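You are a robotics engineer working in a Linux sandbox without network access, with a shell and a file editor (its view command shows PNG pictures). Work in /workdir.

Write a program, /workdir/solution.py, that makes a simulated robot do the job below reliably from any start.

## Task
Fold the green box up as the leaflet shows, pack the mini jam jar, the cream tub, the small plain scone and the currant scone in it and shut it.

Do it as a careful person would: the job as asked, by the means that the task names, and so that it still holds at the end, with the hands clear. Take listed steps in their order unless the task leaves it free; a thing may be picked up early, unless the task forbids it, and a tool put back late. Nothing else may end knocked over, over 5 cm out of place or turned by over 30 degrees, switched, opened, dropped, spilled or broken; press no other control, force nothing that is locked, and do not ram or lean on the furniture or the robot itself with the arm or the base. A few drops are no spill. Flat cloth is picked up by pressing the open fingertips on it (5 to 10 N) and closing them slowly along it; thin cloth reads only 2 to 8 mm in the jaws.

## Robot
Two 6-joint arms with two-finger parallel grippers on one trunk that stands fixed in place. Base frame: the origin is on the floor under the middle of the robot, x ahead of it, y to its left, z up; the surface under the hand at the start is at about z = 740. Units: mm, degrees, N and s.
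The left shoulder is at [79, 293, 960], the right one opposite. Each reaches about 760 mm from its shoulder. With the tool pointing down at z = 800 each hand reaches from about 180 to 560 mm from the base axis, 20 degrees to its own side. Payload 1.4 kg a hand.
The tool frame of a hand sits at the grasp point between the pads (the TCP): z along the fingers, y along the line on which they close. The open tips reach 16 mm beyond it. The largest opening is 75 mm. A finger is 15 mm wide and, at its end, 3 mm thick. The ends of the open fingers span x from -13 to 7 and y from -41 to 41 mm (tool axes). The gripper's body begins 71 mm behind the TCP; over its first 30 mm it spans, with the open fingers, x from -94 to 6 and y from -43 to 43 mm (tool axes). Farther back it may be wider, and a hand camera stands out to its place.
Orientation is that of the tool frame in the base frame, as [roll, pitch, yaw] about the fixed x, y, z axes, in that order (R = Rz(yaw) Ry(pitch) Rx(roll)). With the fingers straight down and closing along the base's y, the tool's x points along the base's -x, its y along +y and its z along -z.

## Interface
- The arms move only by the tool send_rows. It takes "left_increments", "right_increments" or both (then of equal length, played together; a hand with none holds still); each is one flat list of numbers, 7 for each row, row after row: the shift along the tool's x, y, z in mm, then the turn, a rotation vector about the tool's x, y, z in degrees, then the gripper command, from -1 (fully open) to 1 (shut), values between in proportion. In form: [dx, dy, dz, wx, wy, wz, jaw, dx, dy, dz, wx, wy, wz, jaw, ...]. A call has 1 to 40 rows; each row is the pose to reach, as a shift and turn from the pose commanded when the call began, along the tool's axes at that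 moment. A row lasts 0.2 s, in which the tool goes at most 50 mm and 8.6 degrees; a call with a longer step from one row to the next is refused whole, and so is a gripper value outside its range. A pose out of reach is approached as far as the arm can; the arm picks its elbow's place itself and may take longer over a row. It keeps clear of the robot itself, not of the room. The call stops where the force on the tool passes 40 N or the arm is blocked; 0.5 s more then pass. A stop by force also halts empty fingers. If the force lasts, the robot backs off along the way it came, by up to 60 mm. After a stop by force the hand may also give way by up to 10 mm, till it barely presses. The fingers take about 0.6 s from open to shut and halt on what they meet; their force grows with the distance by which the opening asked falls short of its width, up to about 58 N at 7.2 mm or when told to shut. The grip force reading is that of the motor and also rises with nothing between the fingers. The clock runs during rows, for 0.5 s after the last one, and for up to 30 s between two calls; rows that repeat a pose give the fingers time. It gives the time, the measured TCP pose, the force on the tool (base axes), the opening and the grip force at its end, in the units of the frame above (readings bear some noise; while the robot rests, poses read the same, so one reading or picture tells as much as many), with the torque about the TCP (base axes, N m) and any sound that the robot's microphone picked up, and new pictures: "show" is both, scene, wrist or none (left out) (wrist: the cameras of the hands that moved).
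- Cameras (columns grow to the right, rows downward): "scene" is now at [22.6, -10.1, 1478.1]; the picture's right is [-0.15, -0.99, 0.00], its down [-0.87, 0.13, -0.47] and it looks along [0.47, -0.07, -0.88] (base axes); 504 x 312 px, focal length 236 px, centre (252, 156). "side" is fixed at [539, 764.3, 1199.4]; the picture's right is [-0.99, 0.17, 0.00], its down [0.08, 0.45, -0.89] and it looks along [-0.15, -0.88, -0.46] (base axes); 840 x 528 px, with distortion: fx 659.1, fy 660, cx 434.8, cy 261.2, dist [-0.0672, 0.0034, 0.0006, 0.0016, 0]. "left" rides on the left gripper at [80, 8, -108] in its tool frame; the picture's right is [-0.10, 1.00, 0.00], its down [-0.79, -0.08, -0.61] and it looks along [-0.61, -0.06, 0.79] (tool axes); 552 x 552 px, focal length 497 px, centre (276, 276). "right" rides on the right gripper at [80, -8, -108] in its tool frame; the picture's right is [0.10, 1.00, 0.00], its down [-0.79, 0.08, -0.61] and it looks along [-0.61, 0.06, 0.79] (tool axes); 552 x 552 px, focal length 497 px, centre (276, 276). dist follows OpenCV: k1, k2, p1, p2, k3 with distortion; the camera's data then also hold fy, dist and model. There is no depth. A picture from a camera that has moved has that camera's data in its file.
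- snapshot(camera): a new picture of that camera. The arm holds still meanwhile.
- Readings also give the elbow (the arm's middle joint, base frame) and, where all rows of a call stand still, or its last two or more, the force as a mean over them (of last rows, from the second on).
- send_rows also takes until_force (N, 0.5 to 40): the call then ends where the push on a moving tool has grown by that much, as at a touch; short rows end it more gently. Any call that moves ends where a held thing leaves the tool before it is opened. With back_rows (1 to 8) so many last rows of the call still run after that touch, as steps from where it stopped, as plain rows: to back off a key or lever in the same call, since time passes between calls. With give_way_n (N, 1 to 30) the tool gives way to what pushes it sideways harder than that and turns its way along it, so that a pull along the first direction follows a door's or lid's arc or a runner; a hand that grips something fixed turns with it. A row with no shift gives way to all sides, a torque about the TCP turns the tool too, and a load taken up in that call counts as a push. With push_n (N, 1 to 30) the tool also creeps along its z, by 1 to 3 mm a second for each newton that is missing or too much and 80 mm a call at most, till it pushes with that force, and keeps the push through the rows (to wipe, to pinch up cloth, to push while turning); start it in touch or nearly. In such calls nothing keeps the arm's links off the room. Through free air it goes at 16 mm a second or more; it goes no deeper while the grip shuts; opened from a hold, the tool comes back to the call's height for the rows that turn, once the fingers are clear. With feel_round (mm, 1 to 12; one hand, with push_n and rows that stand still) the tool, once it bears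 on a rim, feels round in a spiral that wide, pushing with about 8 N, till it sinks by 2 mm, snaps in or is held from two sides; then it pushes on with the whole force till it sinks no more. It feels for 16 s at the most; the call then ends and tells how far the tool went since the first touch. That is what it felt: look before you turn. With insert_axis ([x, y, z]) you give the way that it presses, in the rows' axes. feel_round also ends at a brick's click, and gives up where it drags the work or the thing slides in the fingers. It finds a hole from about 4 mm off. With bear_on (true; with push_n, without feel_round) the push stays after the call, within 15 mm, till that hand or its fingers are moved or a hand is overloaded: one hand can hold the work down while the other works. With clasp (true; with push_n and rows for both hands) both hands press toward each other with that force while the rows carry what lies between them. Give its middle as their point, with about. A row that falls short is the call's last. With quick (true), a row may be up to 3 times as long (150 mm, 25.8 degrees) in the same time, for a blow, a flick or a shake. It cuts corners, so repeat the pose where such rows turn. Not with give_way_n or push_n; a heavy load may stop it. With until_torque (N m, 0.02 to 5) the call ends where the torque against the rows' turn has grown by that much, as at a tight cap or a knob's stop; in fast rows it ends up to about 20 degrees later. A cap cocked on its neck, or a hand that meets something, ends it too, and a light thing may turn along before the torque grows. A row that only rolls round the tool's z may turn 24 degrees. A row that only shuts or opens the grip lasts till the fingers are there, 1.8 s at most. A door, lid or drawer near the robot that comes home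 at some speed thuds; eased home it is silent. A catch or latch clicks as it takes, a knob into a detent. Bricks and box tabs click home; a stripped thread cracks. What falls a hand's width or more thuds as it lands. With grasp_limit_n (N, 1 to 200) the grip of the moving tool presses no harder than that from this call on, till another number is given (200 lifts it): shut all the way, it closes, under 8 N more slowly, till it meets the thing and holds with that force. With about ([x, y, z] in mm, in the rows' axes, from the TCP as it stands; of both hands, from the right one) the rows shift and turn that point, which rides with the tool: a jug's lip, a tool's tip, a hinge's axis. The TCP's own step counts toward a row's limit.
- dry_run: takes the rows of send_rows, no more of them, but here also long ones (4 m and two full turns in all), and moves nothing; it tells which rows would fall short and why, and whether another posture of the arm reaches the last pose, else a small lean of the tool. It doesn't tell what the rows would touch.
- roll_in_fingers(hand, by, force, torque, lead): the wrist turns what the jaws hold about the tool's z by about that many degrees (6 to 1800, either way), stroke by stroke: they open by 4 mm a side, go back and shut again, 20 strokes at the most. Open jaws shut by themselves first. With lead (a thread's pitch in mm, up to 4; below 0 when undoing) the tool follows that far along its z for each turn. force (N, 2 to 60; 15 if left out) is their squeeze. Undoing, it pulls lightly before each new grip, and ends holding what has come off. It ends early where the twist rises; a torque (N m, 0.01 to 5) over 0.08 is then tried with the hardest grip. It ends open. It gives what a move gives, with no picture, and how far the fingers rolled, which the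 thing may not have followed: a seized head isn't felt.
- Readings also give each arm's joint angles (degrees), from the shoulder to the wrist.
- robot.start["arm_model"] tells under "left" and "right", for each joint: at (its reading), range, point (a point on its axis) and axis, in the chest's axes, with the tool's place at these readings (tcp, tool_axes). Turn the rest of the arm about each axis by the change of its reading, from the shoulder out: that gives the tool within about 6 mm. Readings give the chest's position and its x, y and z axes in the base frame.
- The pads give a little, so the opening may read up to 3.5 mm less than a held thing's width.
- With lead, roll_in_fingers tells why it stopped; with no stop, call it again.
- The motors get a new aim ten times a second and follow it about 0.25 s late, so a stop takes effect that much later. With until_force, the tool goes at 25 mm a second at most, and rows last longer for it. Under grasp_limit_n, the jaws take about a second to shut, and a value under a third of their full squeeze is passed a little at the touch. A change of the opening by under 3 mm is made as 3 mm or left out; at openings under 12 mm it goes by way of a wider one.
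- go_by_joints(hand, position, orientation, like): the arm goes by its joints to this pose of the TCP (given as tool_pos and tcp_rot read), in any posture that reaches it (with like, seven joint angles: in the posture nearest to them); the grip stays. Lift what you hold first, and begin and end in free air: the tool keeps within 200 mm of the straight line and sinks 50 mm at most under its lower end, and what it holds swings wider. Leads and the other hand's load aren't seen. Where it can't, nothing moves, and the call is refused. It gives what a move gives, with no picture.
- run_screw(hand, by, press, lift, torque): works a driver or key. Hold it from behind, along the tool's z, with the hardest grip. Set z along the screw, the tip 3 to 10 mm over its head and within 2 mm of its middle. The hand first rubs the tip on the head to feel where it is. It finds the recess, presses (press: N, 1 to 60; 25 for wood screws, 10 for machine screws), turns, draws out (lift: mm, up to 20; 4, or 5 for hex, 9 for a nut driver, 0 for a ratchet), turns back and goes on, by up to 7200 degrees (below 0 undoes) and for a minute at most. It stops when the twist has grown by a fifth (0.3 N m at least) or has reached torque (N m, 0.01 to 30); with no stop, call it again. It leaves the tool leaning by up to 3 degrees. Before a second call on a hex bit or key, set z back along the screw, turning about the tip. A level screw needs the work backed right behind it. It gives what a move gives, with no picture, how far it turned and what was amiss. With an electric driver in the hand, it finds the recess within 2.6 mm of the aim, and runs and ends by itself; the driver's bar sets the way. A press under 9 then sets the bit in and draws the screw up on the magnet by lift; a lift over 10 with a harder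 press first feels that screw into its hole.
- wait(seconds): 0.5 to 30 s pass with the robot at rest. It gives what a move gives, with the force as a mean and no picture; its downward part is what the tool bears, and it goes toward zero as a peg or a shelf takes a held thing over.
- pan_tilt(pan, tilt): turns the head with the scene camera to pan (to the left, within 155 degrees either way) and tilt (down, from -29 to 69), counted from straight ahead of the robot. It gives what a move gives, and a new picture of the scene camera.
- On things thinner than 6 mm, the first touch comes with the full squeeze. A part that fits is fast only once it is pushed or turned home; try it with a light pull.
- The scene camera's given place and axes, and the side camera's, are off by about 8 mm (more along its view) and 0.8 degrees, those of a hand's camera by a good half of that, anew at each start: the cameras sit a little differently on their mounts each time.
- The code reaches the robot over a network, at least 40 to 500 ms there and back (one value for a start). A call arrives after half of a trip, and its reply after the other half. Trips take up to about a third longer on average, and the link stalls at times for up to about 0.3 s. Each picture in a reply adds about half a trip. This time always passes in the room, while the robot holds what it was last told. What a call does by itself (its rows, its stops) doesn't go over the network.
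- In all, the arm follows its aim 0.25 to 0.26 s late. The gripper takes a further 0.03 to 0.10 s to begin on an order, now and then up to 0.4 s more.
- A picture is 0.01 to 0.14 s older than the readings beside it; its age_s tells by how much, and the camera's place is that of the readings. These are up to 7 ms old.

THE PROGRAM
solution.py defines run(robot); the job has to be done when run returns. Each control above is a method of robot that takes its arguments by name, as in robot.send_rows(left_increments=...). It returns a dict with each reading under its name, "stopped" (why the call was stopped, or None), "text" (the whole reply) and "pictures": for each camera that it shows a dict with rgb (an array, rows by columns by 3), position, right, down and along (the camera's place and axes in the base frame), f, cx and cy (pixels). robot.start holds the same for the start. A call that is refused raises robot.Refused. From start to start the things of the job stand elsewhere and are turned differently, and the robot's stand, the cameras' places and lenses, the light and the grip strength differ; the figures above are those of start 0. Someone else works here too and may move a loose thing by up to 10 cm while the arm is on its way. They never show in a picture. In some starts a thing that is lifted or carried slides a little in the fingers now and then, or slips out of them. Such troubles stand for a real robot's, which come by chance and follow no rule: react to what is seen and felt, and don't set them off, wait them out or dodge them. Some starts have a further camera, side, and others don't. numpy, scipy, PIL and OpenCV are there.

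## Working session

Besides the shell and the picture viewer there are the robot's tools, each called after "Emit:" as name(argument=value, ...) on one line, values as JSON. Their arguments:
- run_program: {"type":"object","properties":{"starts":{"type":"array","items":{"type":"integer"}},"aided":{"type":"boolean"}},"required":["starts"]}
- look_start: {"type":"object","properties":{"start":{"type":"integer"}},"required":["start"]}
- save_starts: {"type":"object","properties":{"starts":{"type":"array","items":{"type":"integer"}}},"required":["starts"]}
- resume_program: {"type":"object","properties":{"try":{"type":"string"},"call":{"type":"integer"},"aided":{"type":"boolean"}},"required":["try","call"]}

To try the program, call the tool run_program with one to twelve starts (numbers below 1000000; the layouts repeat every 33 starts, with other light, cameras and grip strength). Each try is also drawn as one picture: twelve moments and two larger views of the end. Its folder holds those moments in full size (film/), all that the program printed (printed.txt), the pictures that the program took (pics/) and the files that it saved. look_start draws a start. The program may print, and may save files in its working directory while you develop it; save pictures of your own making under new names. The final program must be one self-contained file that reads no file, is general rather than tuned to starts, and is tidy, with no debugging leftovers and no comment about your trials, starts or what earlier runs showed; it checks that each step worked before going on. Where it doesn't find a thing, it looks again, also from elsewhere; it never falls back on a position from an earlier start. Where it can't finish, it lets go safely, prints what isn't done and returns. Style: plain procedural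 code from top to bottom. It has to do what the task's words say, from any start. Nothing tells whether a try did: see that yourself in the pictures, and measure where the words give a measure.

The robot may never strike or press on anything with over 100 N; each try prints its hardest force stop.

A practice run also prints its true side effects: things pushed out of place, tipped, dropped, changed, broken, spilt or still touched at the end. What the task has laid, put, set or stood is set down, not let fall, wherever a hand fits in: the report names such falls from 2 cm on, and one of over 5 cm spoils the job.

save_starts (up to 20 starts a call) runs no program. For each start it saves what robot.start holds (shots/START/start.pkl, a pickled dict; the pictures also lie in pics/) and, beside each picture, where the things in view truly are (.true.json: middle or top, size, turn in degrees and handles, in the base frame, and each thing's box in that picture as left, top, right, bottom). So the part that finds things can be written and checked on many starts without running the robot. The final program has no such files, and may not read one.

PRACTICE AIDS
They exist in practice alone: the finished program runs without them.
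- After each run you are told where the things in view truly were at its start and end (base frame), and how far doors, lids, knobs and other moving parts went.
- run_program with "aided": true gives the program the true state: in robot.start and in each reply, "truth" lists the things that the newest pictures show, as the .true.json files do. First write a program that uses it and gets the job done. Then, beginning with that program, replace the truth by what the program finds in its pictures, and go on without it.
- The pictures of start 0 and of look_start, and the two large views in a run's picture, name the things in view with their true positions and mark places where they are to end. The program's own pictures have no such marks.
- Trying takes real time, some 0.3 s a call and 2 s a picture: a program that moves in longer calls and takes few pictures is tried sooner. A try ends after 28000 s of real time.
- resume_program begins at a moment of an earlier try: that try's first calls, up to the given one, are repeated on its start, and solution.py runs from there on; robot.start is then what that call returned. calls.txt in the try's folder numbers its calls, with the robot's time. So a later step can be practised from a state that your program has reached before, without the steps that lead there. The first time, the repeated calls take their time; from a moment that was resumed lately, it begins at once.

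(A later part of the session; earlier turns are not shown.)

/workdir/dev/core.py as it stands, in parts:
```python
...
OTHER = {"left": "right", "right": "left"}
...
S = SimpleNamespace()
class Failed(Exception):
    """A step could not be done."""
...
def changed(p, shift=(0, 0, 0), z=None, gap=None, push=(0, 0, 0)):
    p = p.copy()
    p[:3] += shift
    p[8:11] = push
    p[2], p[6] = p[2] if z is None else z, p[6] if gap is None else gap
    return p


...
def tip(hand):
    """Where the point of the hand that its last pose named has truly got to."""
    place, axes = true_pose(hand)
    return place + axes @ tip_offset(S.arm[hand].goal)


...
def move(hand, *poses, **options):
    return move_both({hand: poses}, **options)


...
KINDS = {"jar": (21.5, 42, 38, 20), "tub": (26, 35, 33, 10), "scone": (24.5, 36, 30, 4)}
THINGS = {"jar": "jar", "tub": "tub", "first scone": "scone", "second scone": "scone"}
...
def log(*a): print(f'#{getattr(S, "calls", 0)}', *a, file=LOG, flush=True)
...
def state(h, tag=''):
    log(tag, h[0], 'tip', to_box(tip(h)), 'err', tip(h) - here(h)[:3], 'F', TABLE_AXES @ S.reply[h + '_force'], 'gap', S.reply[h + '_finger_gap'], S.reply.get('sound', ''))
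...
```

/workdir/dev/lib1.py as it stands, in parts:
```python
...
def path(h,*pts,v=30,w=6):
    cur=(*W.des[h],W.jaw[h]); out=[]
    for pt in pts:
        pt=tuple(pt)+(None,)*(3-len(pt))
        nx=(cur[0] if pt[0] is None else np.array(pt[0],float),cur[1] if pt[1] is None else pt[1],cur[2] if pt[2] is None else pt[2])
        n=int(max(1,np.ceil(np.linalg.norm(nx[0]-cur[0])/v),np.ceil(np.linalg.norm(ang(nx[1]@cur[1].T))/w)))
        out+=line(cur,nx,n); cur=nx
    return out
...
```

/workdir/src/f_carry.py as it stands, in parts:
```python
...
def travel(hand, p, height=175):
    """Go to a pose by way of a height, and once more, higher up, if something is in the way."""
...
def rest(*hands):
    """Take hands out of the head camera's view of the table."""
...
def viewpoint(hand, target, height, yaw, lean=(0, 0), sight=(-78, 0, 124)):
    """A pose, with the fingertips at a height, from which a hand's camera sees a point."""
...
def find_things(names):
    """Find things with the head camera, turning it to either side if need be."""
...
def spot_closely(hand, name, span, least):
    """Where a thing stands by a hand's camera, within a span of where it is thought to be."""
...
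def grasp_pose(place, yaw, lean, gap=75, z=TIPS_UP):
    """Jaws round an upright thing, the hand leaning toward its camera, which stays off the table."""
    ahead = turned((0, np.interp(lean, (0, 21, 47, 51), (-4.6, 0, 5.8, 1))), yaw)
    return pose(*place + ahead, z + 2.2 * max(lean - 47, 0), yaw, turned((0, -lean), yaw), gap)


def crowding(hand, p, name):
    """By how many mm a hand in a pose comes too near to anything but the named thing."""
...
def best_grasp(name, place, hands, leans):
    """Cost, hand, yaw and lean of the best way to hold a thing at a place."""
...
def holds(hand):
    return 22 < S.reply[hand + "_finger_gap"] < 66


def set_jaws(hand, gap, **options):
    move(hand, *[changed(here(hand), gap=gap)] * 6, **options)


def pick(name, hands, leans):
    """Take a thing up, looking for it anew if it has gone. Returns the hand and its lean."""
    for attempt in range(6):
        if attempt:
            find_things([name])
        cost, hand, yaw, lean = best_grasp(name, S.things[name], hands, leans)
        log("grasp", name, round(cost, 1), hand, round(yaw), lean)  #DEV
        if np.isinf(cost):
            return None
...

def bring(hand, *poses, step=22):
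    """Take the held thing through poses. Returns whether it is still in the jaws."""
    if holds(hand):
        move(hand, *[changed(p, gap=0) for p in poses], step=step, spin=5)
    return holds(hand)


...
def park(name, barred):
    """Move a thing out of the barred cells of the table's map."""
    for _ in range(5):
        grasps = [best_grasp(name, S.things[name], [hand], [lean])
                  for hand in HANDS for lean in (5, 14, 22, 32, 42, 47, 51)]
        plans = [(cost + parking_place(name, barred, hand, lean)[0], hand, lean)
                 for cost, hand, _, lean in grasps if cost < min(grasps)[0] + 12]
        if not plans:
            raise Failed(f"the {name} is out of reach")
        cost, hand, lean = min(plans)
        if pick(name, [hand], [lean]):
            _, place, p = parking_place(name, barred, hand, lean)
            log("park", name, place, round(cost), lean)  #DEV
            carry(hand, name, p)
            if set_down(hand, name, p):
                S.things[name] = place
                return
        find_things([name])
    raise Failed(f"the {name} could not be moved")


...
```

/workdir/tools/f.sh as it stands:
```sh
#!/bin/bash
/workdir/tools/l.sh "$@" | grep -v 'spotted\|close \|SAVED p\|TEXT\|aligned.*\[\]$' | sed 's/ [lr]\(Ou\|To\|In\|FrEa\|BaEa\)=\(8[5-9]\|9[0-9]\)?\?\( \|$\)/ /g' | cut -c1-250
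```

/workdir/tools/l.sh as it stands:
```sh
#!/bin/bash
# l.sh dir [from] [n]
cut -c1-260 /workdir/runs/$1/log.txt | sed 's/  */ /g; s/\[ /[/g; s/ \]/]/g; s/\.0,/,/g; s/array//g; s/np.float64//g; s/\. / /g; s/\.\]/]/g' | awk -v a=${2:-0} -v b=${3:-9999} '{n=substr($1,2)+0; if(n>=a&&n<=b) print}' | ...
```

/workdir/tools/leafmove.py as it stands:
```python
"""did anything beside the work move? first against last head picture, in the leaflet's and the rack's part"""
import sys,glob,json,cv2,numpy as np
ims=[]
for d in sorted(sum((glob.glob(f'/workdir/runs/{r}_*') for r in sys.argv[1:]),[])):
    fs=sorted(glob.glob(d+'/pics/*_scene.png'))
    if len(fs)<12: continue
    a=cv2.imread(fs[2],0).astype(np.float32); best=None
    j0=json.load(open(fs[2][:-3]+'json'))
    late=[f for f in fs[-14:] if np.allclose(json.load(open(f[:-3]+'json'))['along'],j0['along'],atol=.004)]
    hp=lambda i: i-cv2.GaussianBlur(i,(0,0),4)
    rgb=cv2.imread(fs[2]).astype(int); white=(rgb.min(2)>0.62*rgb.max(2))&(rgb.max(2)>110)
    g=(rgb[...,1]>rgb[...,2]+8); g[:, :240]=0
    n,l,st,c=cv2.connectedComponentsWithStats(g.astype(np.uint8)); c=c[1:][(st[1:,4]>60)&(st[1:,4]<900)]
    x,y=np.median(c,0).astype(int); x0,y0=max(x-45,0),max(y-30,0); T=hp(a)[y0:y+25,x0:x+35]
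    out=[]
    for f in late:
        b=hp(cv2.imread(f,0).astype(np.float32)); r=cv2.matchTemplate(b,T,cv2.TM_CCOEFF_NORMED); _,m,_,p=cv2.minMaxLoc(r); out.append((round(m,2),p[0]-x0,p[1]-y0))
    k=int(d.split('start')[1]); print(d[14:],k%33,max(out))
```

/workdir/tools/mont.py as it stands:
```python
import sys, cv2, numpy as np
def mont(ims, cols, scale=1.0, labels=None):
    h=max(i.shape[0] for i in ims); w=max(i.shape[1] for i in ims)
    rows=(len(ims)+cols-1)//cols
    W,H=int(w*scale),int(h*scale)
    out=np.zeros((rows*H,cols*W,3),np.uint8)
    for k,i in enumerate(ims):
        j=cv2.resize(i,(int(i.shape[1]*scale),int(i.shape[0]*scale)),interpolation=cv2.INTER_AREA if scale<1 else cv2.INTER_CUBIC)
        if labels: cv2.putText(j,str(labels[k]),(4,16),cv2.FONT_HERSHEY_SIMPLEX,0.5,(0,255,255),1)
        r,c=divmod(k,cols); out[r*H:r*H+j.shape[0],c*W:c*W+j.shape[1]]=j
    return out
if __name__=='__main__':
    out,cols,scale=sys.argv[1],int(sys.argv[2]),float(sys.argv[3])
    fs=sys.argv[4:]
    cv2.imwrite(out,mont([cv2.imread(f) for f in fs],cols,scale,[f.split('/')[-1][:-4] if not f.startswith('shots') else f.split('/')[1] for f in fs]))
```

Emit:
run_program(starts=[425,417,413,400,396,408], aided=true)

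```text
start 425: the program ran to its end; ended at 195 s after 87 calls; force stops 0; side effects: none; picture: runs/099_start425/film.png
truly, at the start (base frame, mm): green box middle [471.0, 192.0, 742.0], turned -47.0 degrees; mini jam jar middle [352.0, -271.0, 761.0], turned -131.0 degrees; green box inside top [474.0, 195.0, 744.0], turned -47.0 degrees; cream tub middle [219.0, 62.0, 757.0], turned 8.0 degrees; small plain scone middle [273.0, 431.0, 758.0], turned -168.0 degrees; currant scone middle [447.0, 449.0, 758.0], turned 175.0 degrees; green box left front ear middle [316.0, 222.0, 742.0], turned to -0.0 degrees (shut 90.0, open 0.0); green box left wall top middle [353.0, 319.0, 742.0], turned to 0.1 degrees (shut 90.0, open 0.0); green box left inner wall middle [329.0, 345.0, 742.0], turned to 0.1 degrees (shut 90.0, open 0.0); green box left outer wall middle [378.0, 292.0, 742.0], turned to 0.2 degrees (shut 90.0, open 0.0); green box front wall middle [402.0, 128.0, 743.0], turned to 0.0 degrees (shut 90.0, open 0.0); green box right front ear middle [490.0, 35.0, 744.0], turned to 1.2 degrees (shut 90.0, open 0.0); green box left back ear middle [453.0, 349.0, 742.0], turned to 0.2 degrees (shut 90.0, open 0.0); striped candy cane middle [299.0, 534.0, 786.0], turned -90.0 degrees; gingerbread chimney middle [399.0, 537.0, 784.0], turned -90.0 degrees; green box back wall middle [541.0, 257.0, 742.0], turned to 0.1 degrees (shut 90.0, open 0.0)
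truly, at the end (base frame, mm): green box middle [471.0, 192.0, 742.0], turned -47.0 degrees; mini jam jar middle [352.0, -330.0, 761.0], turned -144.0 degrees; green box inside top [474.0, 195.0, 744.0], turned -47.0 degrees; cream tub middle [219.0, 62.0, 757.0], turned 8.0 degrees; small plain scone middle [273.0, 431.0, 758.0], turned -168.0 degrees; currant scone middle [625.0, 526.0, 758.0], turned 157.0 degrees; striped candy cane middle [299.0, 534.0, 786.0], turned -90.0 degrees; gingerbread chimney middle [399.0, 537.0, 784.0], turned -90.0 degrees; pointed fir biscuit middle [349.0, 572.0, 791.0], turned -90.0 degrees; green box left inner wall middle [329.0, 345.0, 742.0], turned to 0.1 degrees (shut 90.0, open 0.0); green box left wall top middle [353.0, 319.0, 742.0], turned to 0.1 degrees (shut 90.0, open 0.0); gingerbread fence middle [299.0, 618.0, 770.0], turned -90.0 degrees; green box left outer wall middle [378.0, 292.0, 742.0], turned to 0.2 degrees (shut 90.0, open 0.0); green box left back ear middle [453.0, 349.0, 742.0], turned to 0.2 degrees (shut 90.0, open 0.0); green box left front ear middle [316.0, 222.0, 742.0], turned to -0.0 degrees (shut 90.0, open 0.0); gingerbread roof panel middle [449.0, 620.0, 798.0], turned -90.0 degrees
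truly, parts that move: green box left front ear turns from 90 (shut) to 0 (open) degrees: -0 at the start, -0 to -0 on the way, -0 at the end; green box left wall top turns from 90 (shut) to 0 (open) degrees: 0.1 at the start, 0.1 to 0.1 on the way, 0.1 at the end; green box left inner wall turns from 90 (shut) to 0 (open) degrees: 0.1 at the start, 0.1 to 0.1 on the way, 0.1 at the end; green box left outer wall turns from 90 (shut) to 0 (open) degrees: 0.2 at the start, 0.2 to 0.2 on the way, 0.2 at the end; green box front wall turns from 90 (shut) to 0 (open) degrees: 0 at the start, 0 to 0 on the way, 0 at the end; green box right front ear turns from 90 (shut) to 0 (open) degrees: 1.2 at the start, 1.2 to 1.2 on the way, 1.2 at the end; green box left back ear turns from 90 (shut) to 0 (open) degrees: 0.2 at the start, 0.2 to 0.2 on the way, 0.2 at the end; green box back wall turns from 90 (shut) to 0 (open) degrees: 0.1 at the start, 0.1 to 0.1 on the way, 0.1 at the end
Not done: the box is not laid out, folded, packed, shut. Reason: the first scone could not be picked up.

start 417: the program ran to its end; ended at 984 s after 469 calls; force stops 1, the hardest at 40 N; side effects: none; picture: runs/099_start417/film.png
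truly, at the start (base frame, mm): green box middle [354.0, -98.0, 741.0], turned -66.0 degrees; mini jam jar middle [296.0, -387.0, 761.0], turned 178.0 degrees; green box inside top [358.0, -96.0, 743.0], turned -66.0 degrees; cream tub middle [484.0, -531.0, 757.0], turned -179.0 degrees; small plain scone middle [545.0, 112.0, 758.0], turned -65.0 degrees; currant scone middle [364.0, 230.0, 758.0], turned 9.0 degrees; green box left outer wall middle [298.0, 27.0, 741.0], turned to 0.0 degrees (shut 90.0, open 0.0); green box left wall top middle [284.0, 60.0, 741.0], turned to 0.0 degrees (shut 90.0, open 0.0); green box left inner wall middle [269.0, 93.0, 741.0], turned to 0.0 degrees (shut 90.0, open 0.0); green box left front ear middle [217.0, -19.0, 741.0], turned to -0.0 degrees (shut 90.0, open 0.0); green box right front ear middle [321.0, -252.0, 741.0], turned to -0.0 degrees (shut 90.0, open 0.0); green box left back ear middle [387.0, 57.0, 741.0], turned to 0.0 degrees (shut 90.0, open 0.0); green box front wall middle [268.0, -136.0, 741.0], turned to 0.0 degrees (shut 90.0, open 0.0); green box right outer wall middle [410.0, -222.0, 741.0], turned to 0.0 degrees (shut 90.0, open 0.0); green box right wall top middle [425.0, -256.0, 741.0], turned to 0.0 degrees (shut 90.0, open 0.0); green box back wall middle [441.0, -59.0, 741.0], turned to -0.0 degrees (shut 90.0, open 0.0)
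truly, at the end (base frame, mm): green box middle [396.0, -71.0, 741.0], turned -90.0 degrees; mini jam jar middle [372.0, -115.0, 764.0], turned -145.0 degrees; green box inside top [400.0, -71.0, 743.0], turned -90.0 degrees; cream tub middle [424.0, -23.0, 760.0], turned 162.0 degrees; small plain scone middle [416.0, -86.0, 761.0], turned -44.0 degrees; currant scone middle [369.0, -53.0, 761.0], turned 22.0 degrees; striped candy cane middle [299.0, 334.0, 786.0], turned -90.0 degrees; gingerbread fence middle [299.0, 418.0, 770.0], turned -90.0 degrees; pointed fir biscuit middle [349.0, 372.0, 791.0], turned -90.0 degrees; flat-topped fir biscuit middle [349.0, 468.0, 785.0], turned -90.0 degrees; red door biscuit middle [299.0, 501.0, 777.0], turned -90.0 degrees; gingerbread side wall middle [399.0, 451.0, 784.0], turned -90.0 degrees; gingerbread chimney middle [399.0, 337.0, 784.0], turned -90.0 degrees; gingerbread roof panel middle [449.0, 420.0, 798.0], turned -90.0 degrees; slotted biscuit stand middle [399.0, 420.0, 751.0], turned -90.0 degrees; doorway gable middle [499.0, 420.0, 815.0], turned -90.0 degrees
truly, parts that move: green box left outer wall turns from 90 (shut) to 0 (open) degrees: 0 at the start, 0 to 90.4 on the way, 89.6 at the end; green box left wall top turns from 90 (shut) to 0 (open) degrees: 0 at the start, -0.3 to 98.9 on the way, 83 at the end; green box left inner wall turns from 90 (shut) to 0 (open) degrees: 0 at the start, -0.1 to 107.3 on the way, 96.4 at the end; green box left front ear turns from 90 (shut) to 0 (open) degrees: -0 at the start, -53.1 to 172 on the way, 89.5 at the end; green box right front ear turns from 90 (shut) to 0 (open) degrees: -0 at the start, -53.1 to 172 on the way, 89.6 at the end; green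 box left back ear turns from 90 (shut) to 0 (open) degrees: 0 at the start, -1.2 to 169 on the way, 89.6 at the end; green box front wall turns from 90 (shut) to 0 (open) degrees: 0 at the start, 0 to 154.6 on the way, 89.2 at the end; green box right outer wall turns from 90 (shut) to 0 (open) degrees: 0 at the start, -0.1 to 90.4 on the way, 89.6 at the end

start 413: the program ran to its end; ended at 1028 s after 487 calls; force stops 1, the hardest at 40 N; side effects: none; picture: runs/099_start413/film.png
truly, at the start (base frame, mm): green box middle [363.0, 78.0, 741.0], turned -107.0 degrees; mini jam jar middle [515.0, -260.0, 761.0], turned 152.0 degrees; green box inside top [367.0, 77.0, 743.0], turned -107.0 degrees; cream tub middle [320.0, -291.0, 757.0], turned 165.0 degrees; small plain scone middle [488.0, 379.0, 758.0], turned -37.0 degrees; currant scone middle [559.0, 293.0, 758.0], turned 16.0 degrees; green box right wall top middle [312.0, -87.0, 741.0], turned to 0.0 degrees (shut 90.0, open 0.0); green box right outer wall middle [323.0, -52.0, 741.0], turned to 0.0 degrees (shut 90.0, open 0.0); green box right front ear middle [237.0, -16.0, 741.0], turned to -0.0 degrees (shut 90.0, open 0.0); green box right inner wall middle [302.0, -121.0, 741.0], turned to 0.0 degrees (shut 90.0, open 0.0); green box front wall middle [273.0, 106.0, 741.0], turned to 0.0 degrees (shut 90.0, open 0.0); green box left front ear middle [311.0, 227.0, 741.0], turned to -0.0 degrees (shut 90.0, open 0.0); green box left outer wall middle [403.0, 209.0, 741.0], turned to 0.0 degrees (shut 90.0, open 0.0); green box right back ear middle [415.0, -71.0, 741.0], turned to 0.0 degrees (shut 90.0, open 0.0); green box left wall top middle [414.0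, 244.0, 741.0], turned to 0.0 degrees (shut 90.0, open 0.0); green box left inner wall middle [424.0, 278.0, 741.0], turned to 0.0 degrees (shut 90.0, open 0.0)
truly, at the end (base frame, mm): green box middle [384.0, 4.0, 741.0], turned -91.0 degrees; mini jam jar middle [409.0, -17.0, 764.0], turned 146.0 degrees; green box inside top [388.0, 4.0, 743.0], turned -91.0 degrees; cream tub middle [410.0, 43.0, 760.0], turned -175.0 degrees; small plain scone middle [358.0, -38.0, 761.0], turned -49.0 degrees; currant scone middle [359.0, 22.0, 761.0], turned 15.0 degrees; striped candy cane middle [299.0, 484.0, 786.0], turned -90.0 degrees; pointed fir biscuit middle [349.0, 522.0, 791.0], turned -90.0 degrees; gingerbread chimney middle [399.0, 487.0, 784.0], turned -90.0 degrees; gingerbread fence middle [299.0, 568.0, 770.0], turned -90.0 degrees; gingerbread roof panel middle [449.0, 570.0, 798.0], turned -90.0 degrees; flat-topped fir biscuit middle [349.0, 618.0, 785.0], turned -90.0 degrees; gingerbread side wall middle [399.0, 601.0, 784.0], turned -90.0 degrees; slotted biscuit stand middle [399.0, 570.0, 751.0], turned -90.0 degrees; red door biscuit middle [299.0, 651.0, 777.0], turned -90.0 degrees; doorway gable middle [499.0, 570.0, 815.0], turned -90.0 degrees
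truly, parts that move: green box right wall top turns from 90 (shut) to 0 (open) degrees: 0 at the start, 0 to 98.5 on the way, 82.4 at the end; green box right outer wall turns from 90 (shut) to 0 (open) degrees: 0 at the start, 0 to 90.4 on the way, 89.6 at the end; green box right front ear turns from 90 (shut) to 0 (open) degrees: -0 at the start, -71.9 to 172 on the way, 89.5 at the end; green box right inner wall turns from 90 (shut) to 0 (open) degrees: 0 at the start, 0 to 107.4 on the way, 96.9 at the end; green box front wall turns from 90 (shut) to 0 (open) degrees: 0 at the start, 0 to 159.5 on the way, 89.2 at the end; green box left front ear turns from 90 (shut) to 0 (open) degrees: -0 at the start, -71.9 to 172 on the way, 89.6 at the end; green box left outer wall turns from 90 (shut) to 0 (open) degrees: 0 at the start, -0.1 to 90.4 on the way, 89.6 at the end; green box right back ear turns from 90 (shut) to 0 (open) degrees: 0 at the start, 0 to 172 on the way, 89.6 at the end

start 400: the program ran to its end; ended at 1037 s after 498 calls; force stops 0; side effects: none; picture: runs/099_start400/film.png
truly, at the start (base frame, mm): green box middle [445.0, 59.0, 741.0], turned -79.0 degrees; mini jam jar middle [374.0, -241.0, 761.0], turned 53.0 degrees; green box inside top [449.0, 60.0, 743.0], turned -79.0 degrees; cream tub middle [462.0, -248.0, 757.0], turned -144.0 degrees; small plain scone middle [606.0, 343.0, 758.0], turned 78.0 degrees; currant scone middle [445.0, 377.0, 758.0], turned -150.0 degrees; green box right front ear middle [377.0, -83.0, 741.0], turned to -0.0 degrees (shut 90.0, open 0.0); green box front wall middle [353.0, 42.0, 741.0], turned to 0.0 degrees (shut 90.0, open 0.0); green box right outer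 wall middle [470.0, -75.0, 741.0], turned to 0.0 degrees (shut 90.0, open 0.0); green box left front ear middle [330.0, 168.0, 741.0], turned to -0.0 degrees (shut 90.0, open 0.0); green box right wall top middle [477.0, -111.0, 741.0], turned to 0.0 degrees (shut 90.0, open 0.0); green box right inner wall middle [484.0, -146.0, 741.0], turned to 0.0 degrees (shut 90.0, open 0.0); green box left outer wall middle [420.0, 194.0, 741.0], turned to 0.0 degrees (shut 90.0, open 0.0); green box left wall top middle [414.0, 229.0, 741.0], turned to 0.0 degrees (shut 90.0, open 0.0); green box left inner wall middle [407.0, 264.0, 741.0], turned to 0.0 degrees (shut 90.0, open 0.0); green box right back ear middle [560.0, -49.0, 741.0], turned to 0.0 degrees (shut 90.0, open 0.0)
truly, at the end (base frame, mm): green box middle [381.0, 4.0, 741.0], turned -91.0 degrees; mini jam jar middle [406.0, 46.0, 764.0], turned 63.0 degrees; green box inside top [385.0, 4.0, 743.0], turned -91.0 degrees; cream tub middle [357.0, -42.0, 760.0], turned -154.0 degrees; small plain scone middle [356.0, 22.0, 761.0], turned 74.0 degrees; currant scone middle [404.0, -15.0, 761.0], turned -162.0 degrees; striped candy cane middle [349.0, 534.0, 786.0], turned -90.0 degrees; pointed fir biscuit middle [399.0, 572.0, 791.0], turned -90.0 degrees; gingerbread chimney middle [449.0, 537.0, 784.0], turned -90.0 degrees; gingerbread fence middle [349.0, 618.0, 770.0], turned -90.0 degrees; flat-topped fir biscuit middle [399.0, 668.0, 785.0], turned -90.0 degrees; gingerbread side wall middle [449.0, 651.0, 784.0], turned -90.0 degrees; gingerbread roof panel middle [499.0, 620.0, 798.0], turned -90.0 degrees; slotted biscuit stand middle [449.0, 620.0, 751.0], turned -90.0 degrees; red door biscuit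 middle [349.0, 701.0, 777.0], turned -90.0 degrees; green box left wall top middle [383.0, 104.0, 808.0], turned to 82.7 degrees (shut 90.0, open 0.0)
truly, parts that move: green box right front ear turns from 90 (shut) to 0 (open) degrees: -0 at the start, -67.4 to 172 on the way, 89.5 at the end; green box front wall turns from 90 (shut) to 0 (open) degrees: 0 at the start, 0 to 158.6 on the way, 89.3 at the end; green box right outer wall turns from 90 (shut) to 0 (open) degrees: 0 at the start, 0 to 90.4 on the way, 89.6 at the end; green box left front ear turns from 90 (shut) to 0 (open) degrees: -0 at the start, -67.4 to 172 on the way, 89.6 at the end; green box right wall top turns from 90 (shut) to 0 (open) degrees: 0 at the start, -0.3 to 98.4 on the way, 82.1 at the end; green box right inner wall turns from 90 (shut) to 0 (open) degrees: 0 at the start, 0 to 108.5 on the way, 97.2 at the end; green box left outer wall turns from 90 (shut) to 0 (open) degrees: 0 at the start, 0 to 90.4 on the way, 89.6 at the end; green box left wall top turns from 90 (shut) to 0 (open) degrees: 0 at the start, -0.3 to 98.4 on the way, 82.7 at the end

start 396: the program ran to its end; ended at 1126 s after 484 calls; force stops 0; side effects: none; picture: runs/099_start396/film.png
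truly, at the start (base frame, mm): green box middle [370.0, 30.0, 741.0], turned -78.0 degrees; mini jam jar middle [456.0, -272.0, 761.0], turned -39.0 degrees; green box inside top [374.0, 31.0, 743.0], turned -78.0 degrees; cream tub middle [361.0, -325.0, 757.0], turned 85.0 degrees; small plain scone middle [455.0, 258.0, 758.0], turned 121.0 degrees; currant scone middle [578.0, 277.0, 758.0], turned 146.0 degrees; green box right front ear middle [304.0, -113.0, 741.0], turned to -0.0 degrees (shut 90.0, open 0.0); green box right wall top middle [404.0, -139.0, 741.0], turned to 0.0 degrees (shut 90.0, open 0.0); green box right outer wall middle [397.0, -103.0, 741.0], turned to 0.0 degrees (shut 90.0, open 0.0); green box right inner wall middle [412.0, -174.0, 741.0], turned to 0.0 degrees (shut 90.0, open 0.0); green box left outer wall middle [343.0, 164.0, 741.0], turned to 0.0 degrees (shut 90.0, open 0.0); green box left wall top middle [335.0, 200.0, 741.0], turned to 0.0 degrees (shut 90.0, open 0.0); green box left front ear middle [253.0, 137.0, 741.0], turned to -0.0 degrees (shut 90.0, open 0.0); green box left inner wall middle [328.0, 235.0, 741.0], turned to 0.0 degrees (shut 90.0, open 0.0); green box front wall middle [278.0, 11.0, 741.0], turned to 0.0 degrees (shut 90.0, open 0.0); green box left back ear middle [436.0, 174.0, 741.0], turned to 0.0 degrees (shut 90.0, open 0.0)
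truly, at the end (base frame, mm): green box middle [397.0, -23.0, 741.0], turned -90.0 degrees; mini jam jar middle [420.0, -44.0, 764.0], turned -46.0 degrees; green box inside top [401.0, -23.0, 743.0], turned -90.0 degrees; cream tub middle [420.0, 17.0, 760.0], turned 90.0 degrees; small plain scone middle [373.0, -9.0, 761.0], turned 126.0 degrees; currant scone middle [372.0, -69.0, 761.0], turned 144.0 degrees; striped candy cane middle [299.0, 384.0, 786.0], turned -90.0 degrees; pointed fir biscuit middle [349.0, 422.0, 791.0], turned -90.0 degrees; gingerbread fence middle [299.0, 468.0, 770.0], turned -90.0 degrees; gingerbread chimney middle [399.0, 387.0, 784.0], turned -90.0 degrees; flat-topped fir biscuit middle [349.0, 518.0, 785.0], turned -90.0 degrees; gingerbread side wall middle [399.0, 501.0, 784.0], turned -90.0 degrees; gingerbread roof panel middle [449.0, 470.0, 798.0], turned -90.0 degrees; red door biscuit middle [299.0, 551.0, 777.0], turned -90.0 degrees; slotted biscuit stand middle [399.0, 470.0, 751.0], turned -90.0 degrees; doorway gable middle [499.0, 470.0, 815.0], turned -90.0 degrees
truly, parts that move: green box right front ear turns from 90 (shut) to 0 (open) degrees: -0 at the start, -74.5 to 172 on the way, 89.5 at the end; green box right wall top turns from 90 (shut) to 0 (open) degrees: 0 at the start, -0.3 to 98.8 on the way, 81.9 at the end; green box right outer wall turns from 90 (shut) to 0 (open) degrees: 0 at the start, 0 to 90.4 on the way, 89.6 at the end; green box right inner wall turns from 90 (shut) to 0 (open) degrees: 0 at the start, -0.1 to 110.7 on the way, 97.4 at the end; green box left outer wall turns from 90 (shut) to 0 (open) degrees: 0 at the start, 0 to 90.4 on the way, 89.6 at the end; green box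 left wall top turns from 90 (shut) to 0 (open) degrees: 0 at the start, 0 to 98.6 on the way, 82 at the end; green box left front ear turns from 90 (shut) to 0 (open) degrees: -0 at the start, -74.5 to 172 on the way, 89.6 at the end; green box left inner wall turns from 90 (shut) to 0 (open) degrees: 0 at the start, 0 to 104.8 on the way, 97.3 at the end

start 408: the program ran to its end; ended at 1037 s after 479 calls; force stops 0; side effects: none; picture: runs/099_start408/film.png
truly, at the start (base frame, mm): green box middle [367.0, -13.0, 741.0], turned -82.0 degrees; mini jam jar middle [324.0, -343.0, 761.0], turned 73.0 degrees; green box inside top [371.0, -12.0, 743.0], turned -82.0 degrees; cream tub middle [479.0, -371.0, 757.0], turned -134.0 degrees; small plain scone middle [545.0, 155.0, 761.0], turned 162.0 degrees; currant scone middle [440.0, 213.0, 758.0], turned 109.0 degrees; striped candy cane middle [299.0, 384.0, 786.0], turned -90.0 degrees; pointed fir biscuit middle [349.0, 422.0, 791.0], turned -90.0 degrees; gingerbread fence middle [299.0, 468.0, 770.0], turned -90.0 degrees; flat-topped fir biscuit middle [349.0, 518.0, 785.0], turned -90.0 degrees; gingerbread chimney middle [399.0, 387.0, 784.0], turned -90.0 degrees; red door biscuit middle [299.0, 551.0, 777.0], turned -90.0 degrees; gingerbread side wall middle [399.0, 501.0, 784.0], turned -90.0 degrees; gingerbread roof panel middle [449.0, 470.0, 798.0], turned -90.0 degrees; slotted biscuit stand middle [399.0, 470.0, 751.0], turned -90.0 degrees; doorway gable middle [499.0, 470.0, 815.0], turned -90.0 degrees
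truly, at the end (base frame, mm): green box middle [386.0, -21.0, 741.0], turned -90.0 degrees; mini jam jar middle [413.0, 19.0, 764.0], turned 84.0 degrees; green box inside top [390.0, -21.0, 743.0], turned -90.0 degrees; cream tub middle [410.0, -40.0, 760.0], turned -125.0 degrees; small plain scone middle [358.0, -3.0, 761.0], turned 158.0 degrees; currant scone middle [362.0, -62.0, 761.0], turned 122.0 degrees; striped candy cane middle [299.0, 384.0, 786.0], turned -90.0 degrees; pointed fir biscuit middle [349.0, 422.0, 791.0], turned -90.0 degrees; gingerbread fence middle [299.0, 468.0, 770.0], turned -90.0 degrees; gingerbread chimney middle [399.0, 387.0, 784.0], turned -90.0 degrees; flat-topped fir biscuit middle [349.0, 518.0, 785.0], turned -90.0 degrees; gingerbread side wall middle [399.0, 501.0, 784.0], turned -90.0 degrees; red door biscuit middle [299.0, 551.0, 777.0], turned -90.0 degrees; gingerbread roof panel middle [449.0, 470.0, 798.0], turned -90.0 degrees; slotted biscuit stand middle [399.0, 470.0, 751.0], turned -90.0 degrees; doorway gable middle [499.0, 470.0, 815.0], turned -90.0 degrees
truly, parts that move: green box front wall turns from 90 (shut) to 0 (open) degrees: 0 at the start, 0 to 160.4 on the way, 89.2 at the end; green box left outer wall turns from 90 (shut) to 0 (open) degrees: -0 at the start, -0 to 90.4 on the way, 89.6 at the end; green box back wall turns from 90 (shut) to 0 (open) degrees: -0 at the start, -0 to 91.1 on the way, 91.1 at the end; green box left front ear turns from 90 (shut) to 0 (open) degrees: -0 at the start, -75 to 172 on the way, 89.6 at the end; green box left wall top turns from 90 (shut) to 0 (open) degrees: -0 at the start, -0.6 to 98.9 on the way, 82.5 at the end; green box left back ear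 turns from 90 (shut) to 0 (open) degrees: 0 at the start, -0.1 to 171.9 on the way, 89.6 at the end; green box right outer wall turns from 90 (shut) to 0 (open) degrees: 0 at the start, 0 to 90.4 on the way, 89.6 at the end; green box right front ear turns from 90 (shut) to 0 (open) degrees: -0 at the start, -75 to 172 on the way, 89.5 at the end
```

```bash
cd /workdir && grep -h 'FAILED\|STOP\|leant\|BEND\|strokes\|^.*site' runs/099_*/log.txt | cut -c1-200; python3 tools/leafmove.py 099; tools/f.sh runs/099_start425 40 90 | cut -c1-170 | tail -60
```

```text
#30 site {'sides': array([ 20., 388.,   0.]), 'left ears': array([ 20., 388.,   0.]), 'first ear': array([ 20., 400.,   0.]), 'front wall': array([ 20., 400.,   0.])}
#157 strokes [27, 59]
#33 site {'sides': array([  0., 388.,   0.]), 'left ears': array([-50., 388.,   0.]), 'first ear': array([-60., 390.,   0.]), 'front wall': array([-75., 395.,   0.])}
#155 strokes [37, 48]
#29 site {'sides': array([ 20., 388.,   0.]), 'left ears': array([-15., 388.,   0.]), 'first ear': array([-15., 400.,   0.]), 'front wall': array([-15., 400.,   0.])}
#143 strokes [28, 55]
#320 STOP pack_next/pick stopped in row 4 (right hand): the held thing left the tool; the commanded pose is now the measured one []
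#30 site {'sides': array([  0., 388.,   0.]), 'left ears': array([-75., 388.,   0.]), 'first ear': array([-80., 400.,   0.]), 'front wall': array([-80., 400.,   0.])}
#160 strokes [41, 47]
#209 STOP <genexpr>/fold_back_ear stopped in row 5 (left hand): the force on the tool passed its limit at 40 N (the readings are from after the stop); the commanded pose is now the measured one []
#29 site {'sides': array([ 70., 388.,   0.]), 'left ears': array([ 70., 388.,   0.]), 'first ear': array([  0., 380.,   0.]), 'front wall': array([  0., 400.,   0.])}
#144 strokes [27, 55]
#168 STOP fold_front_wall/sweep stopped in row 2 (left hand): the force on the tool passed its limit at 40 N (the readings are from after the stop); the commanded pose is now the measured one []
#31 site {'sides': array([-85., 368.,   0.]), 'left ears': array([-170.,  388.,    0.]), 'first ear': array([-240.,  340.,    0.]), 'front wall': array([-240.,  395.,    0.])}
#84 FAILED <run_path>.Failed: the first scone could not be picked up ['run:2140', 'get_ready:1363', 'bring_blank:1345', 'clear_site:1298', 'park:1278', 'pick:1163']
099_start396 0 (0.99, np.int64(0), np.int64(0))
099_start400 4 (1.0, np.int64(0), np.int64(0))
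099_start408 12 (1.0, np.int64(0), np.int64(0))
099_start413 17 (0.95, np.int64(1), np.int64(0))
099_start417 21 (0.65, np.int64(-2), np.int64(-3))
099_start425 29 (1.0, np.int64(0), np.int64(0))cut: /workdir/runs/runs/099_start425/log.txt: No such file or directory
```

```bash
cd /workdir && cat tools/f.sh; tools/f.sh 099_start425 30 90 | cut -c1-170 | tail -60; ls runs/099_start425/pics | tr '\n' ' '
```

```text
#!/bin/bash
/workdir/tools/l.sh "$@" | grep -v 'spotted\|close \|SAVED p\|TEXT\|aligned.*\[\]$' | sed 's/ [lr]\(Ou\|To\|In\|FrEa\|BaEa\)=\(8[5-9]\|9[0-9]\)?\?\( \|$\)/ /g' | cut -c1-250
#30 CMP [-188.2 479.3 42.4] d[3.8 8.3 -0.6]
#31 site {'sides': ([-85., 368., 0]), 'left ears': ([-170., 388., 0]), 'first ear': ([-240., 340., 0]), 'front wall': ([-240., 395., 0])}
#31 SAVED cal
#32 CMP [-188.1 478.9 42.3] d[3.9 7.9 -0.7]
#33 grasp jar 1.5 right 6 22
#39 closed jar r tip [255 -409.3 8.8] err [0.4 -2.9 -3.2] F [0.6 -0.8 0.2] gap 42.2 
#40 park jar [332 352] 6 22
#43 put jar r tip [297.2 -447.4 9.2] err [0.8 -3.9 -1.8] F [-0.1 0.4 1.6] gap 42.2 
#47 grasp second scone 4.5 left 40 42
#54 closed second scone l tip [-203.6 162.7 11.1] err [-0.6 -0.6 -0.9] F [-0.3 -0.7 1.8] gap 40.5 
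#55 park second scone [-520 640] 27 42
#58 put second scone l tip [-135.8 346.2 13] err [-0 -1.1 2] F [-1 1.3 1] gap 40.5 
#62 grasp first scone 3.0 left 49 32
#66 grasp first scone 3.0 left 49 32
#70 grasp first scone 3.0 left 49 32
#74 grasp first scone 3.0 left 49 32
#78 grasp first scone 3.0 left 49 32
#82 grasp first scone 3.0 left 49 32
#84 FAILED <run_path>.Failed: the first scone could not be picked up ['run:2140', 'get_ready:1363', 'bring_blank:1345', 'clear_site:1298', 'park:1278', 'pick:1163']
#84 SAVED failed
000_left.json 000_left.png 000_right.json 000_right.png 000_scene.json 000_scene.png 000_side.json 000_side.png 003_scene.json 003_scene.png 004_scene.json 004_scene.png 006_left.json 006_left.png 009_left.json 009_left.png 011_left.json 011_left.png 014_left.json 014_left.png 017_left.json 017_left.png 019_scene.json 019_scene.png 023_right.json 023_right.png 026_right.json 026_right.png 028_right.json 028_right.png 031_right.json 031_right.png 035_right.json 035_right.png 038_scene.json 038_scene.png 039_scene.json 039_scene.png 040_scene.json 040_scene.png 041_scene.json 041_scene.png 044_right.json 044_right.png 046_right.json 046_right.png 060_scene.json 060_scene.png 064_left.json 064_left.png 067_left.json 067_left.png 080_scene.json 080_scene.png 082_left.json 082_left.png 085_scene.json 085_scene.png 087_left.json 087_left.png 089_scene.json 089_scene.png 091_left.json 091_left.png 093_scene.json 093_scene.png 095_left.json 095_left.png 097_scene.json 097_scene.png 099_left.json 099_left.png 101_scene.json 101_scene.png 103_left.json 103_left.png 
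```

```bash
cd /workdir && cat tools/leafwhen.py; python3 tools/leafwhen.py 099_start417 099_start413
```

```text
import sys,glob,json,cv2,numpy as np
rows=[]
for d in sys.argv[1:]:
    d='/workdir/runs/'+d; fs=sorted(glob.glob(d+'/pics/*_scene.png'))[2:]
    hp=lambda i: i-cv2.GaussianBlur(i,(0,0),4)
    rgb=cv2.imread(fs[0]).astype(int); g=(rgb[...,1]>rgb[...,2]+8); g[:, :240]=0
    n,l,st,c=cv2.connectedComponentsWithStats(g.astype(np.uint8)); c=c[1:][(st[1:,4]>60)&(st[1:,4]<900)]
    x,y=np.median(c,0).astype(int); x0,y0=max(x-45,0),max(y-30,0); cut=lambda f: hp(cv2.imread(f,0).astype(np.float32))[y0:y+25,x0:x+35]
    T=cut(fs[0]); sc=[float(cv2.matchTemplate(cut(f),T,cv2.TM_CCOEFF_NORMED)[0,0]) for f in fs]
    top=np.maximum.accumulate(sc[::-1])[::-1]; ks=[k for k in range(1,len(fs)) if top[k]<top[k-1]-0.03 and k<len(fs)-3]
    print(d[14:],[(fs[k-1][-13:-10],fs[k][-13:-10],round(top[k],2)) for k in ks])
    if ks: k=max(ks,key=lambda k:top[k-1]-top[k]); rows.append(np.hstack([cv2.imread(fs[j])[20:260,100:] for j in (0,k-1,k,-1)]))
cv2.imwrite('/workdir/view/a.png',np.vstack(rows))
099_start417 [('139', '144', np.float64(0.29)), ('152', '160', np.float64(0.13)), ('425', '435', np.float64(0.05)), ('435', '447', np.float64(-0.02))]
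099_start413 [('207', '226', np.float64(0.87)), ('440', '450', np.float64(0.77))]
```

```bash
cd /workdir && cp view/a.png view/b.png; rm -f view/a.png; grep -h 'spotted\|close' runs/099_start425/log.txt | tail -14 | cut -c1-200; python3 tools/mont.py view/a.png 2 1.3 runs/099_start425/pics/080_scene.png runs/099_start425/pics/082_left.png runs/099_start425/pics/085_scene.png runs/099_start425/pics/087_left.png
```

```text
#52 close second scone [array([-2.3,  2.9])] [array([-447. ,  461.8])]
#54 closed second scone l tip [-203.6  162.7   11.1] err [-0.6 -0.6 -0.9] F [-0.3 -0.7  1.8] gap 40.5 
#62 spotted {'jar': array([325., 350.]), 'tub': array([-60., 226.]), 'first scone': array([-426.,  288.]), 'second scone': array([-521.,  643.])} []
#64 close first scone [array([-0.3, -2.9])] [array([-426. ,  284.6])]
#66 spotted {'first scone': array([-425.,  287.])} []
#68 close first scone [array([-1.8, -1.1])] [array([-427. ,  286.1])]
#70 spotted {'first scone': array([-425.,  287.])} []
#72 close first scone [array([-0.8, -2.7])] [array([-426.2,  284.7])]
#74 spotted {'first scone': array([-426.,  287.])} []
#76 close first scone [array([-0.5, -3. ])] [array([-426.4,  284.3])]
#78 spotted {'first scone': array([-425.,  287.])} []
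#80 close first scone [array([-1.1, -2.8])] [array([-426.3,  284.6])]
#82 spotted {'first scone': array([-426.,  288.])} []
#84 close first scone [array([-0.3, -2.8])] [array([-426.3,  284.7])]
```

View /workdir/view/a.png

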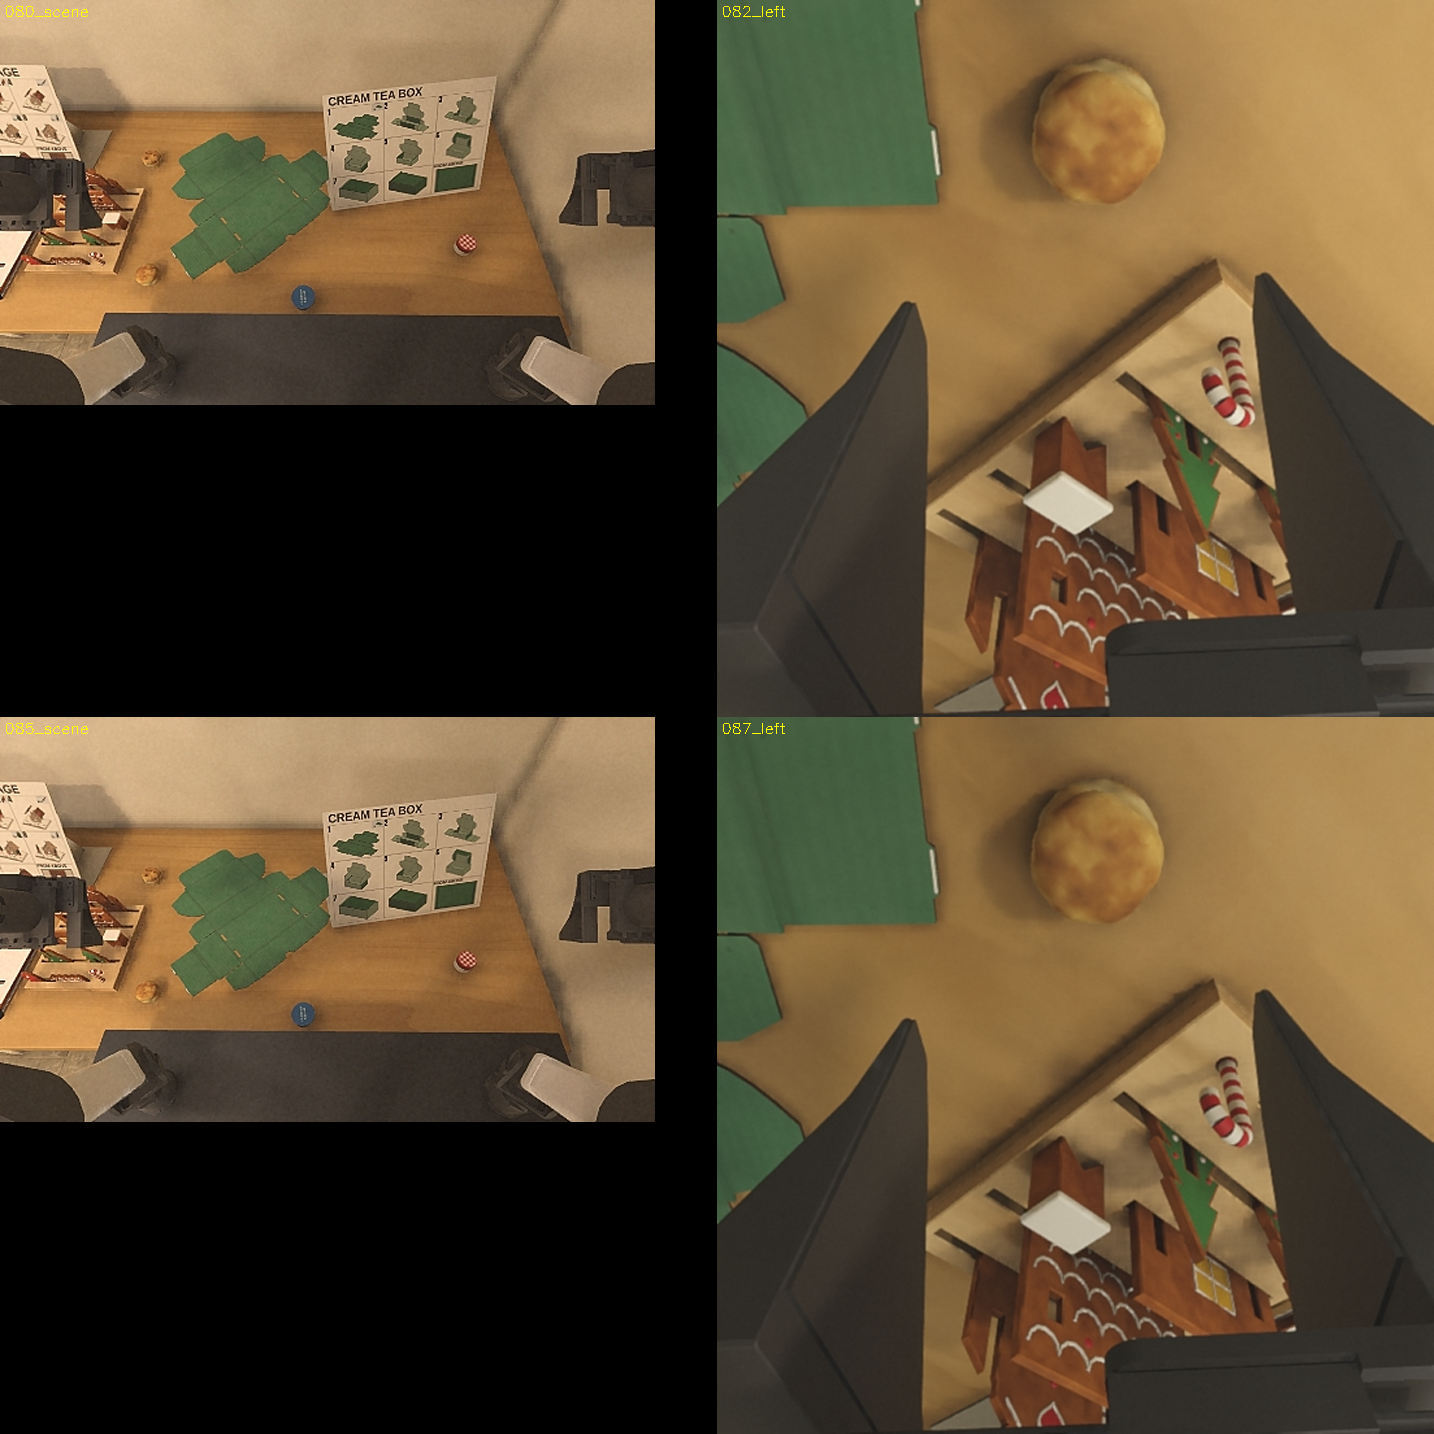

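View /workdir/view/b.png

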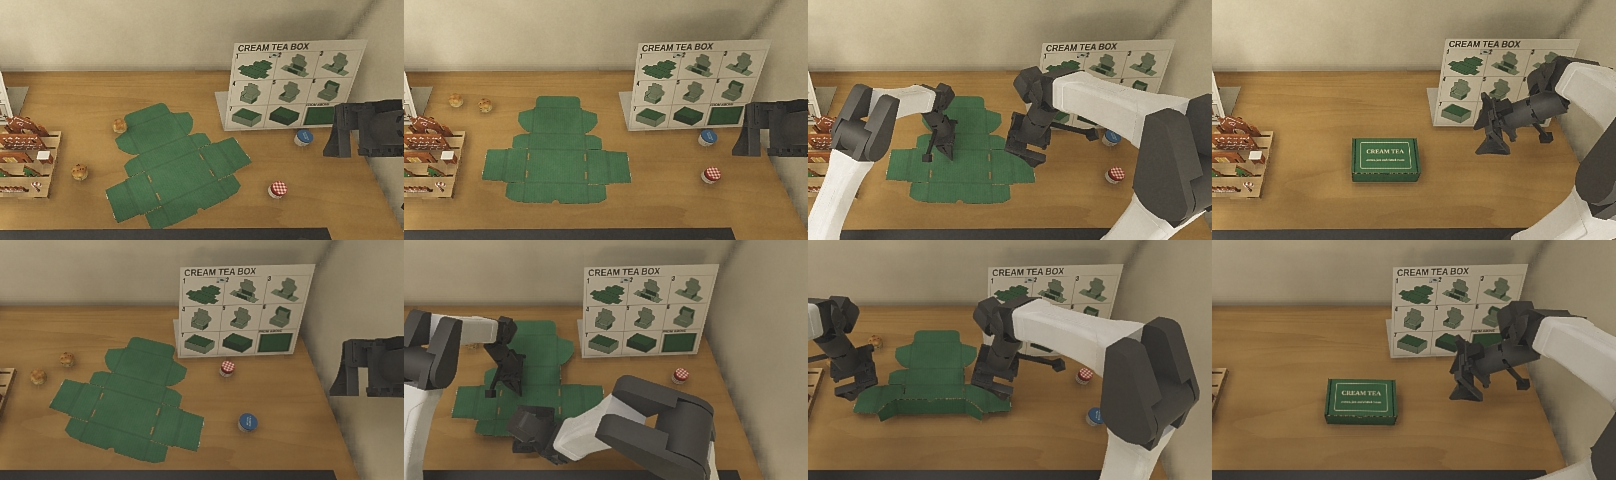

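```bash
cd /workdir && python3 - <<'E'
import sys; sys.path.insert(0,'tools'); from sub import sub
s=open('src/f_carry.py').read()
a=s.index('def pick(name'); b=s.index('def bring(hand')
s=s[:a]+'''def grip(hand, name, p):
    """Go down round a thing, if it is still there, and lift it. Returns whether it came along."""
    travel(hand, changed(p, z=58), 100)
    if spot_closely(hand, name, 14, 0.2) is None:
        return False
    move(hand, p, step=12)
    if tip(hand)[2] < p[2] + 8:
        set_jaws(hand, 0, grasp_limit_n=KINDS[THINGS[name]][3])
        state(hand, "closed " + name)  #DEV
        move(hand, changed(p, z=58, gap=0), step=12)
        if holds(hand):
            S.held = hand, name, p
            return True
    set_jaws(hand, 75, grasp_limit_n=200)
    return False


def pick(name, hands, leans):
    """Take a thing up, looking for it anew if it has gone. Returns the hand and its lean, or None
    if these hands and leans do not get at it."""
    for _ in range(7):
        cost, hand, yaw, lean = best_grasp(name, S.things[name], hands, leans)
        log("grasp", name, round(cost, 1), hand, round(yaw), lean)  #DEV
        if np.isinf(cost):
            return None
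        rest(OTHER[hand])
        view = viewpoint(hand, np.r_[S.things[name], 30], 150, yaw, sight=(-45, 0, 124))
        travel(hand, grasp_pose(S.things[name], yaw, lean, z=62) if view is None else view)
        place = spot_closely(hand, name, 60, 0.3)
        if place is not None:
            S.things[name], p = place, grasp_pose(place, yaw, lean)
            if crowding(hand, p, name) > cost + 5:
                continue
            if grip(hand, name, p):
                return hand, lean
        find_things([name])
    raise Failed(f"the {name} could not be picked up")


'''+s[b:]
s=s.replace('''                S.things[name] = place
                return
        find_things([name])
''','''                S.things[name] = place
                return
            find_things([name])
''')
open('src/f_carry.py','w').write(s)
E
tools/f.sh 099_start413 203 214; cat tools/mv.py; grep -n '^20[5-9]\|^21[0-1]' runs/099_start413/moves.txt | cut -c1-260 | head -20
```

```text
#207 aligned [0.8 2.2 0.8] [('left front ear', 94, 93)]
#207 CMP [-75.9 390.4 0.2] d[-0.9 -1.6 0.2] Fr=88 Ba=15 lFrEa=95/92 rFrEa=-36 rBaEa=87/89
#209 EXTRA {'stopped in row 5 (left hand)': 'the force on the tool passed its limit at 40 N (the readings are from after the stop); the commanded pose is now the measured one'}
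#209 STOP <genexpr>/fold_back_ear stopped in row 5 (left hand): the force on the tool passed its limit at 40 N (the readings are from after the stop); the commanded pose is now the measured one []
# mv.py DIR pkl hand from to : where the tip got to for the moves in moves.txt
import sys, pickle; sys.path.insert(0,'/workdir/dev')
from core import *
d=sys.argv[1]; offline(); S.__dict__.update(pickle.load(open(f'/workdir/runs/{d}/{sys.argv[2]}.pkl','rb')))
rows=np.loadtxt(f'/workdir/runs/{d}/moves.txt')
for k,r in enumerate(rows):
    if not int(sys.argv[3])<=k<=int(sys.argv[4]): continue
    h='left' if r[0]<0 else 'right'; g=r[1:13]; q=r[25:31]
    pl,ax=chain(h,q-BACKLASH*r[31:37],arm_errors(h))[:2]; t=pl+ax@tip_offset(g)
    print(k,h[0],to_box(g[:3]).round(),g[3:8].round(),g[8:11].round(1),'err',(t-g[:3]).round(1),'F',TABLE_AXES@r[37:40],q.round())
```

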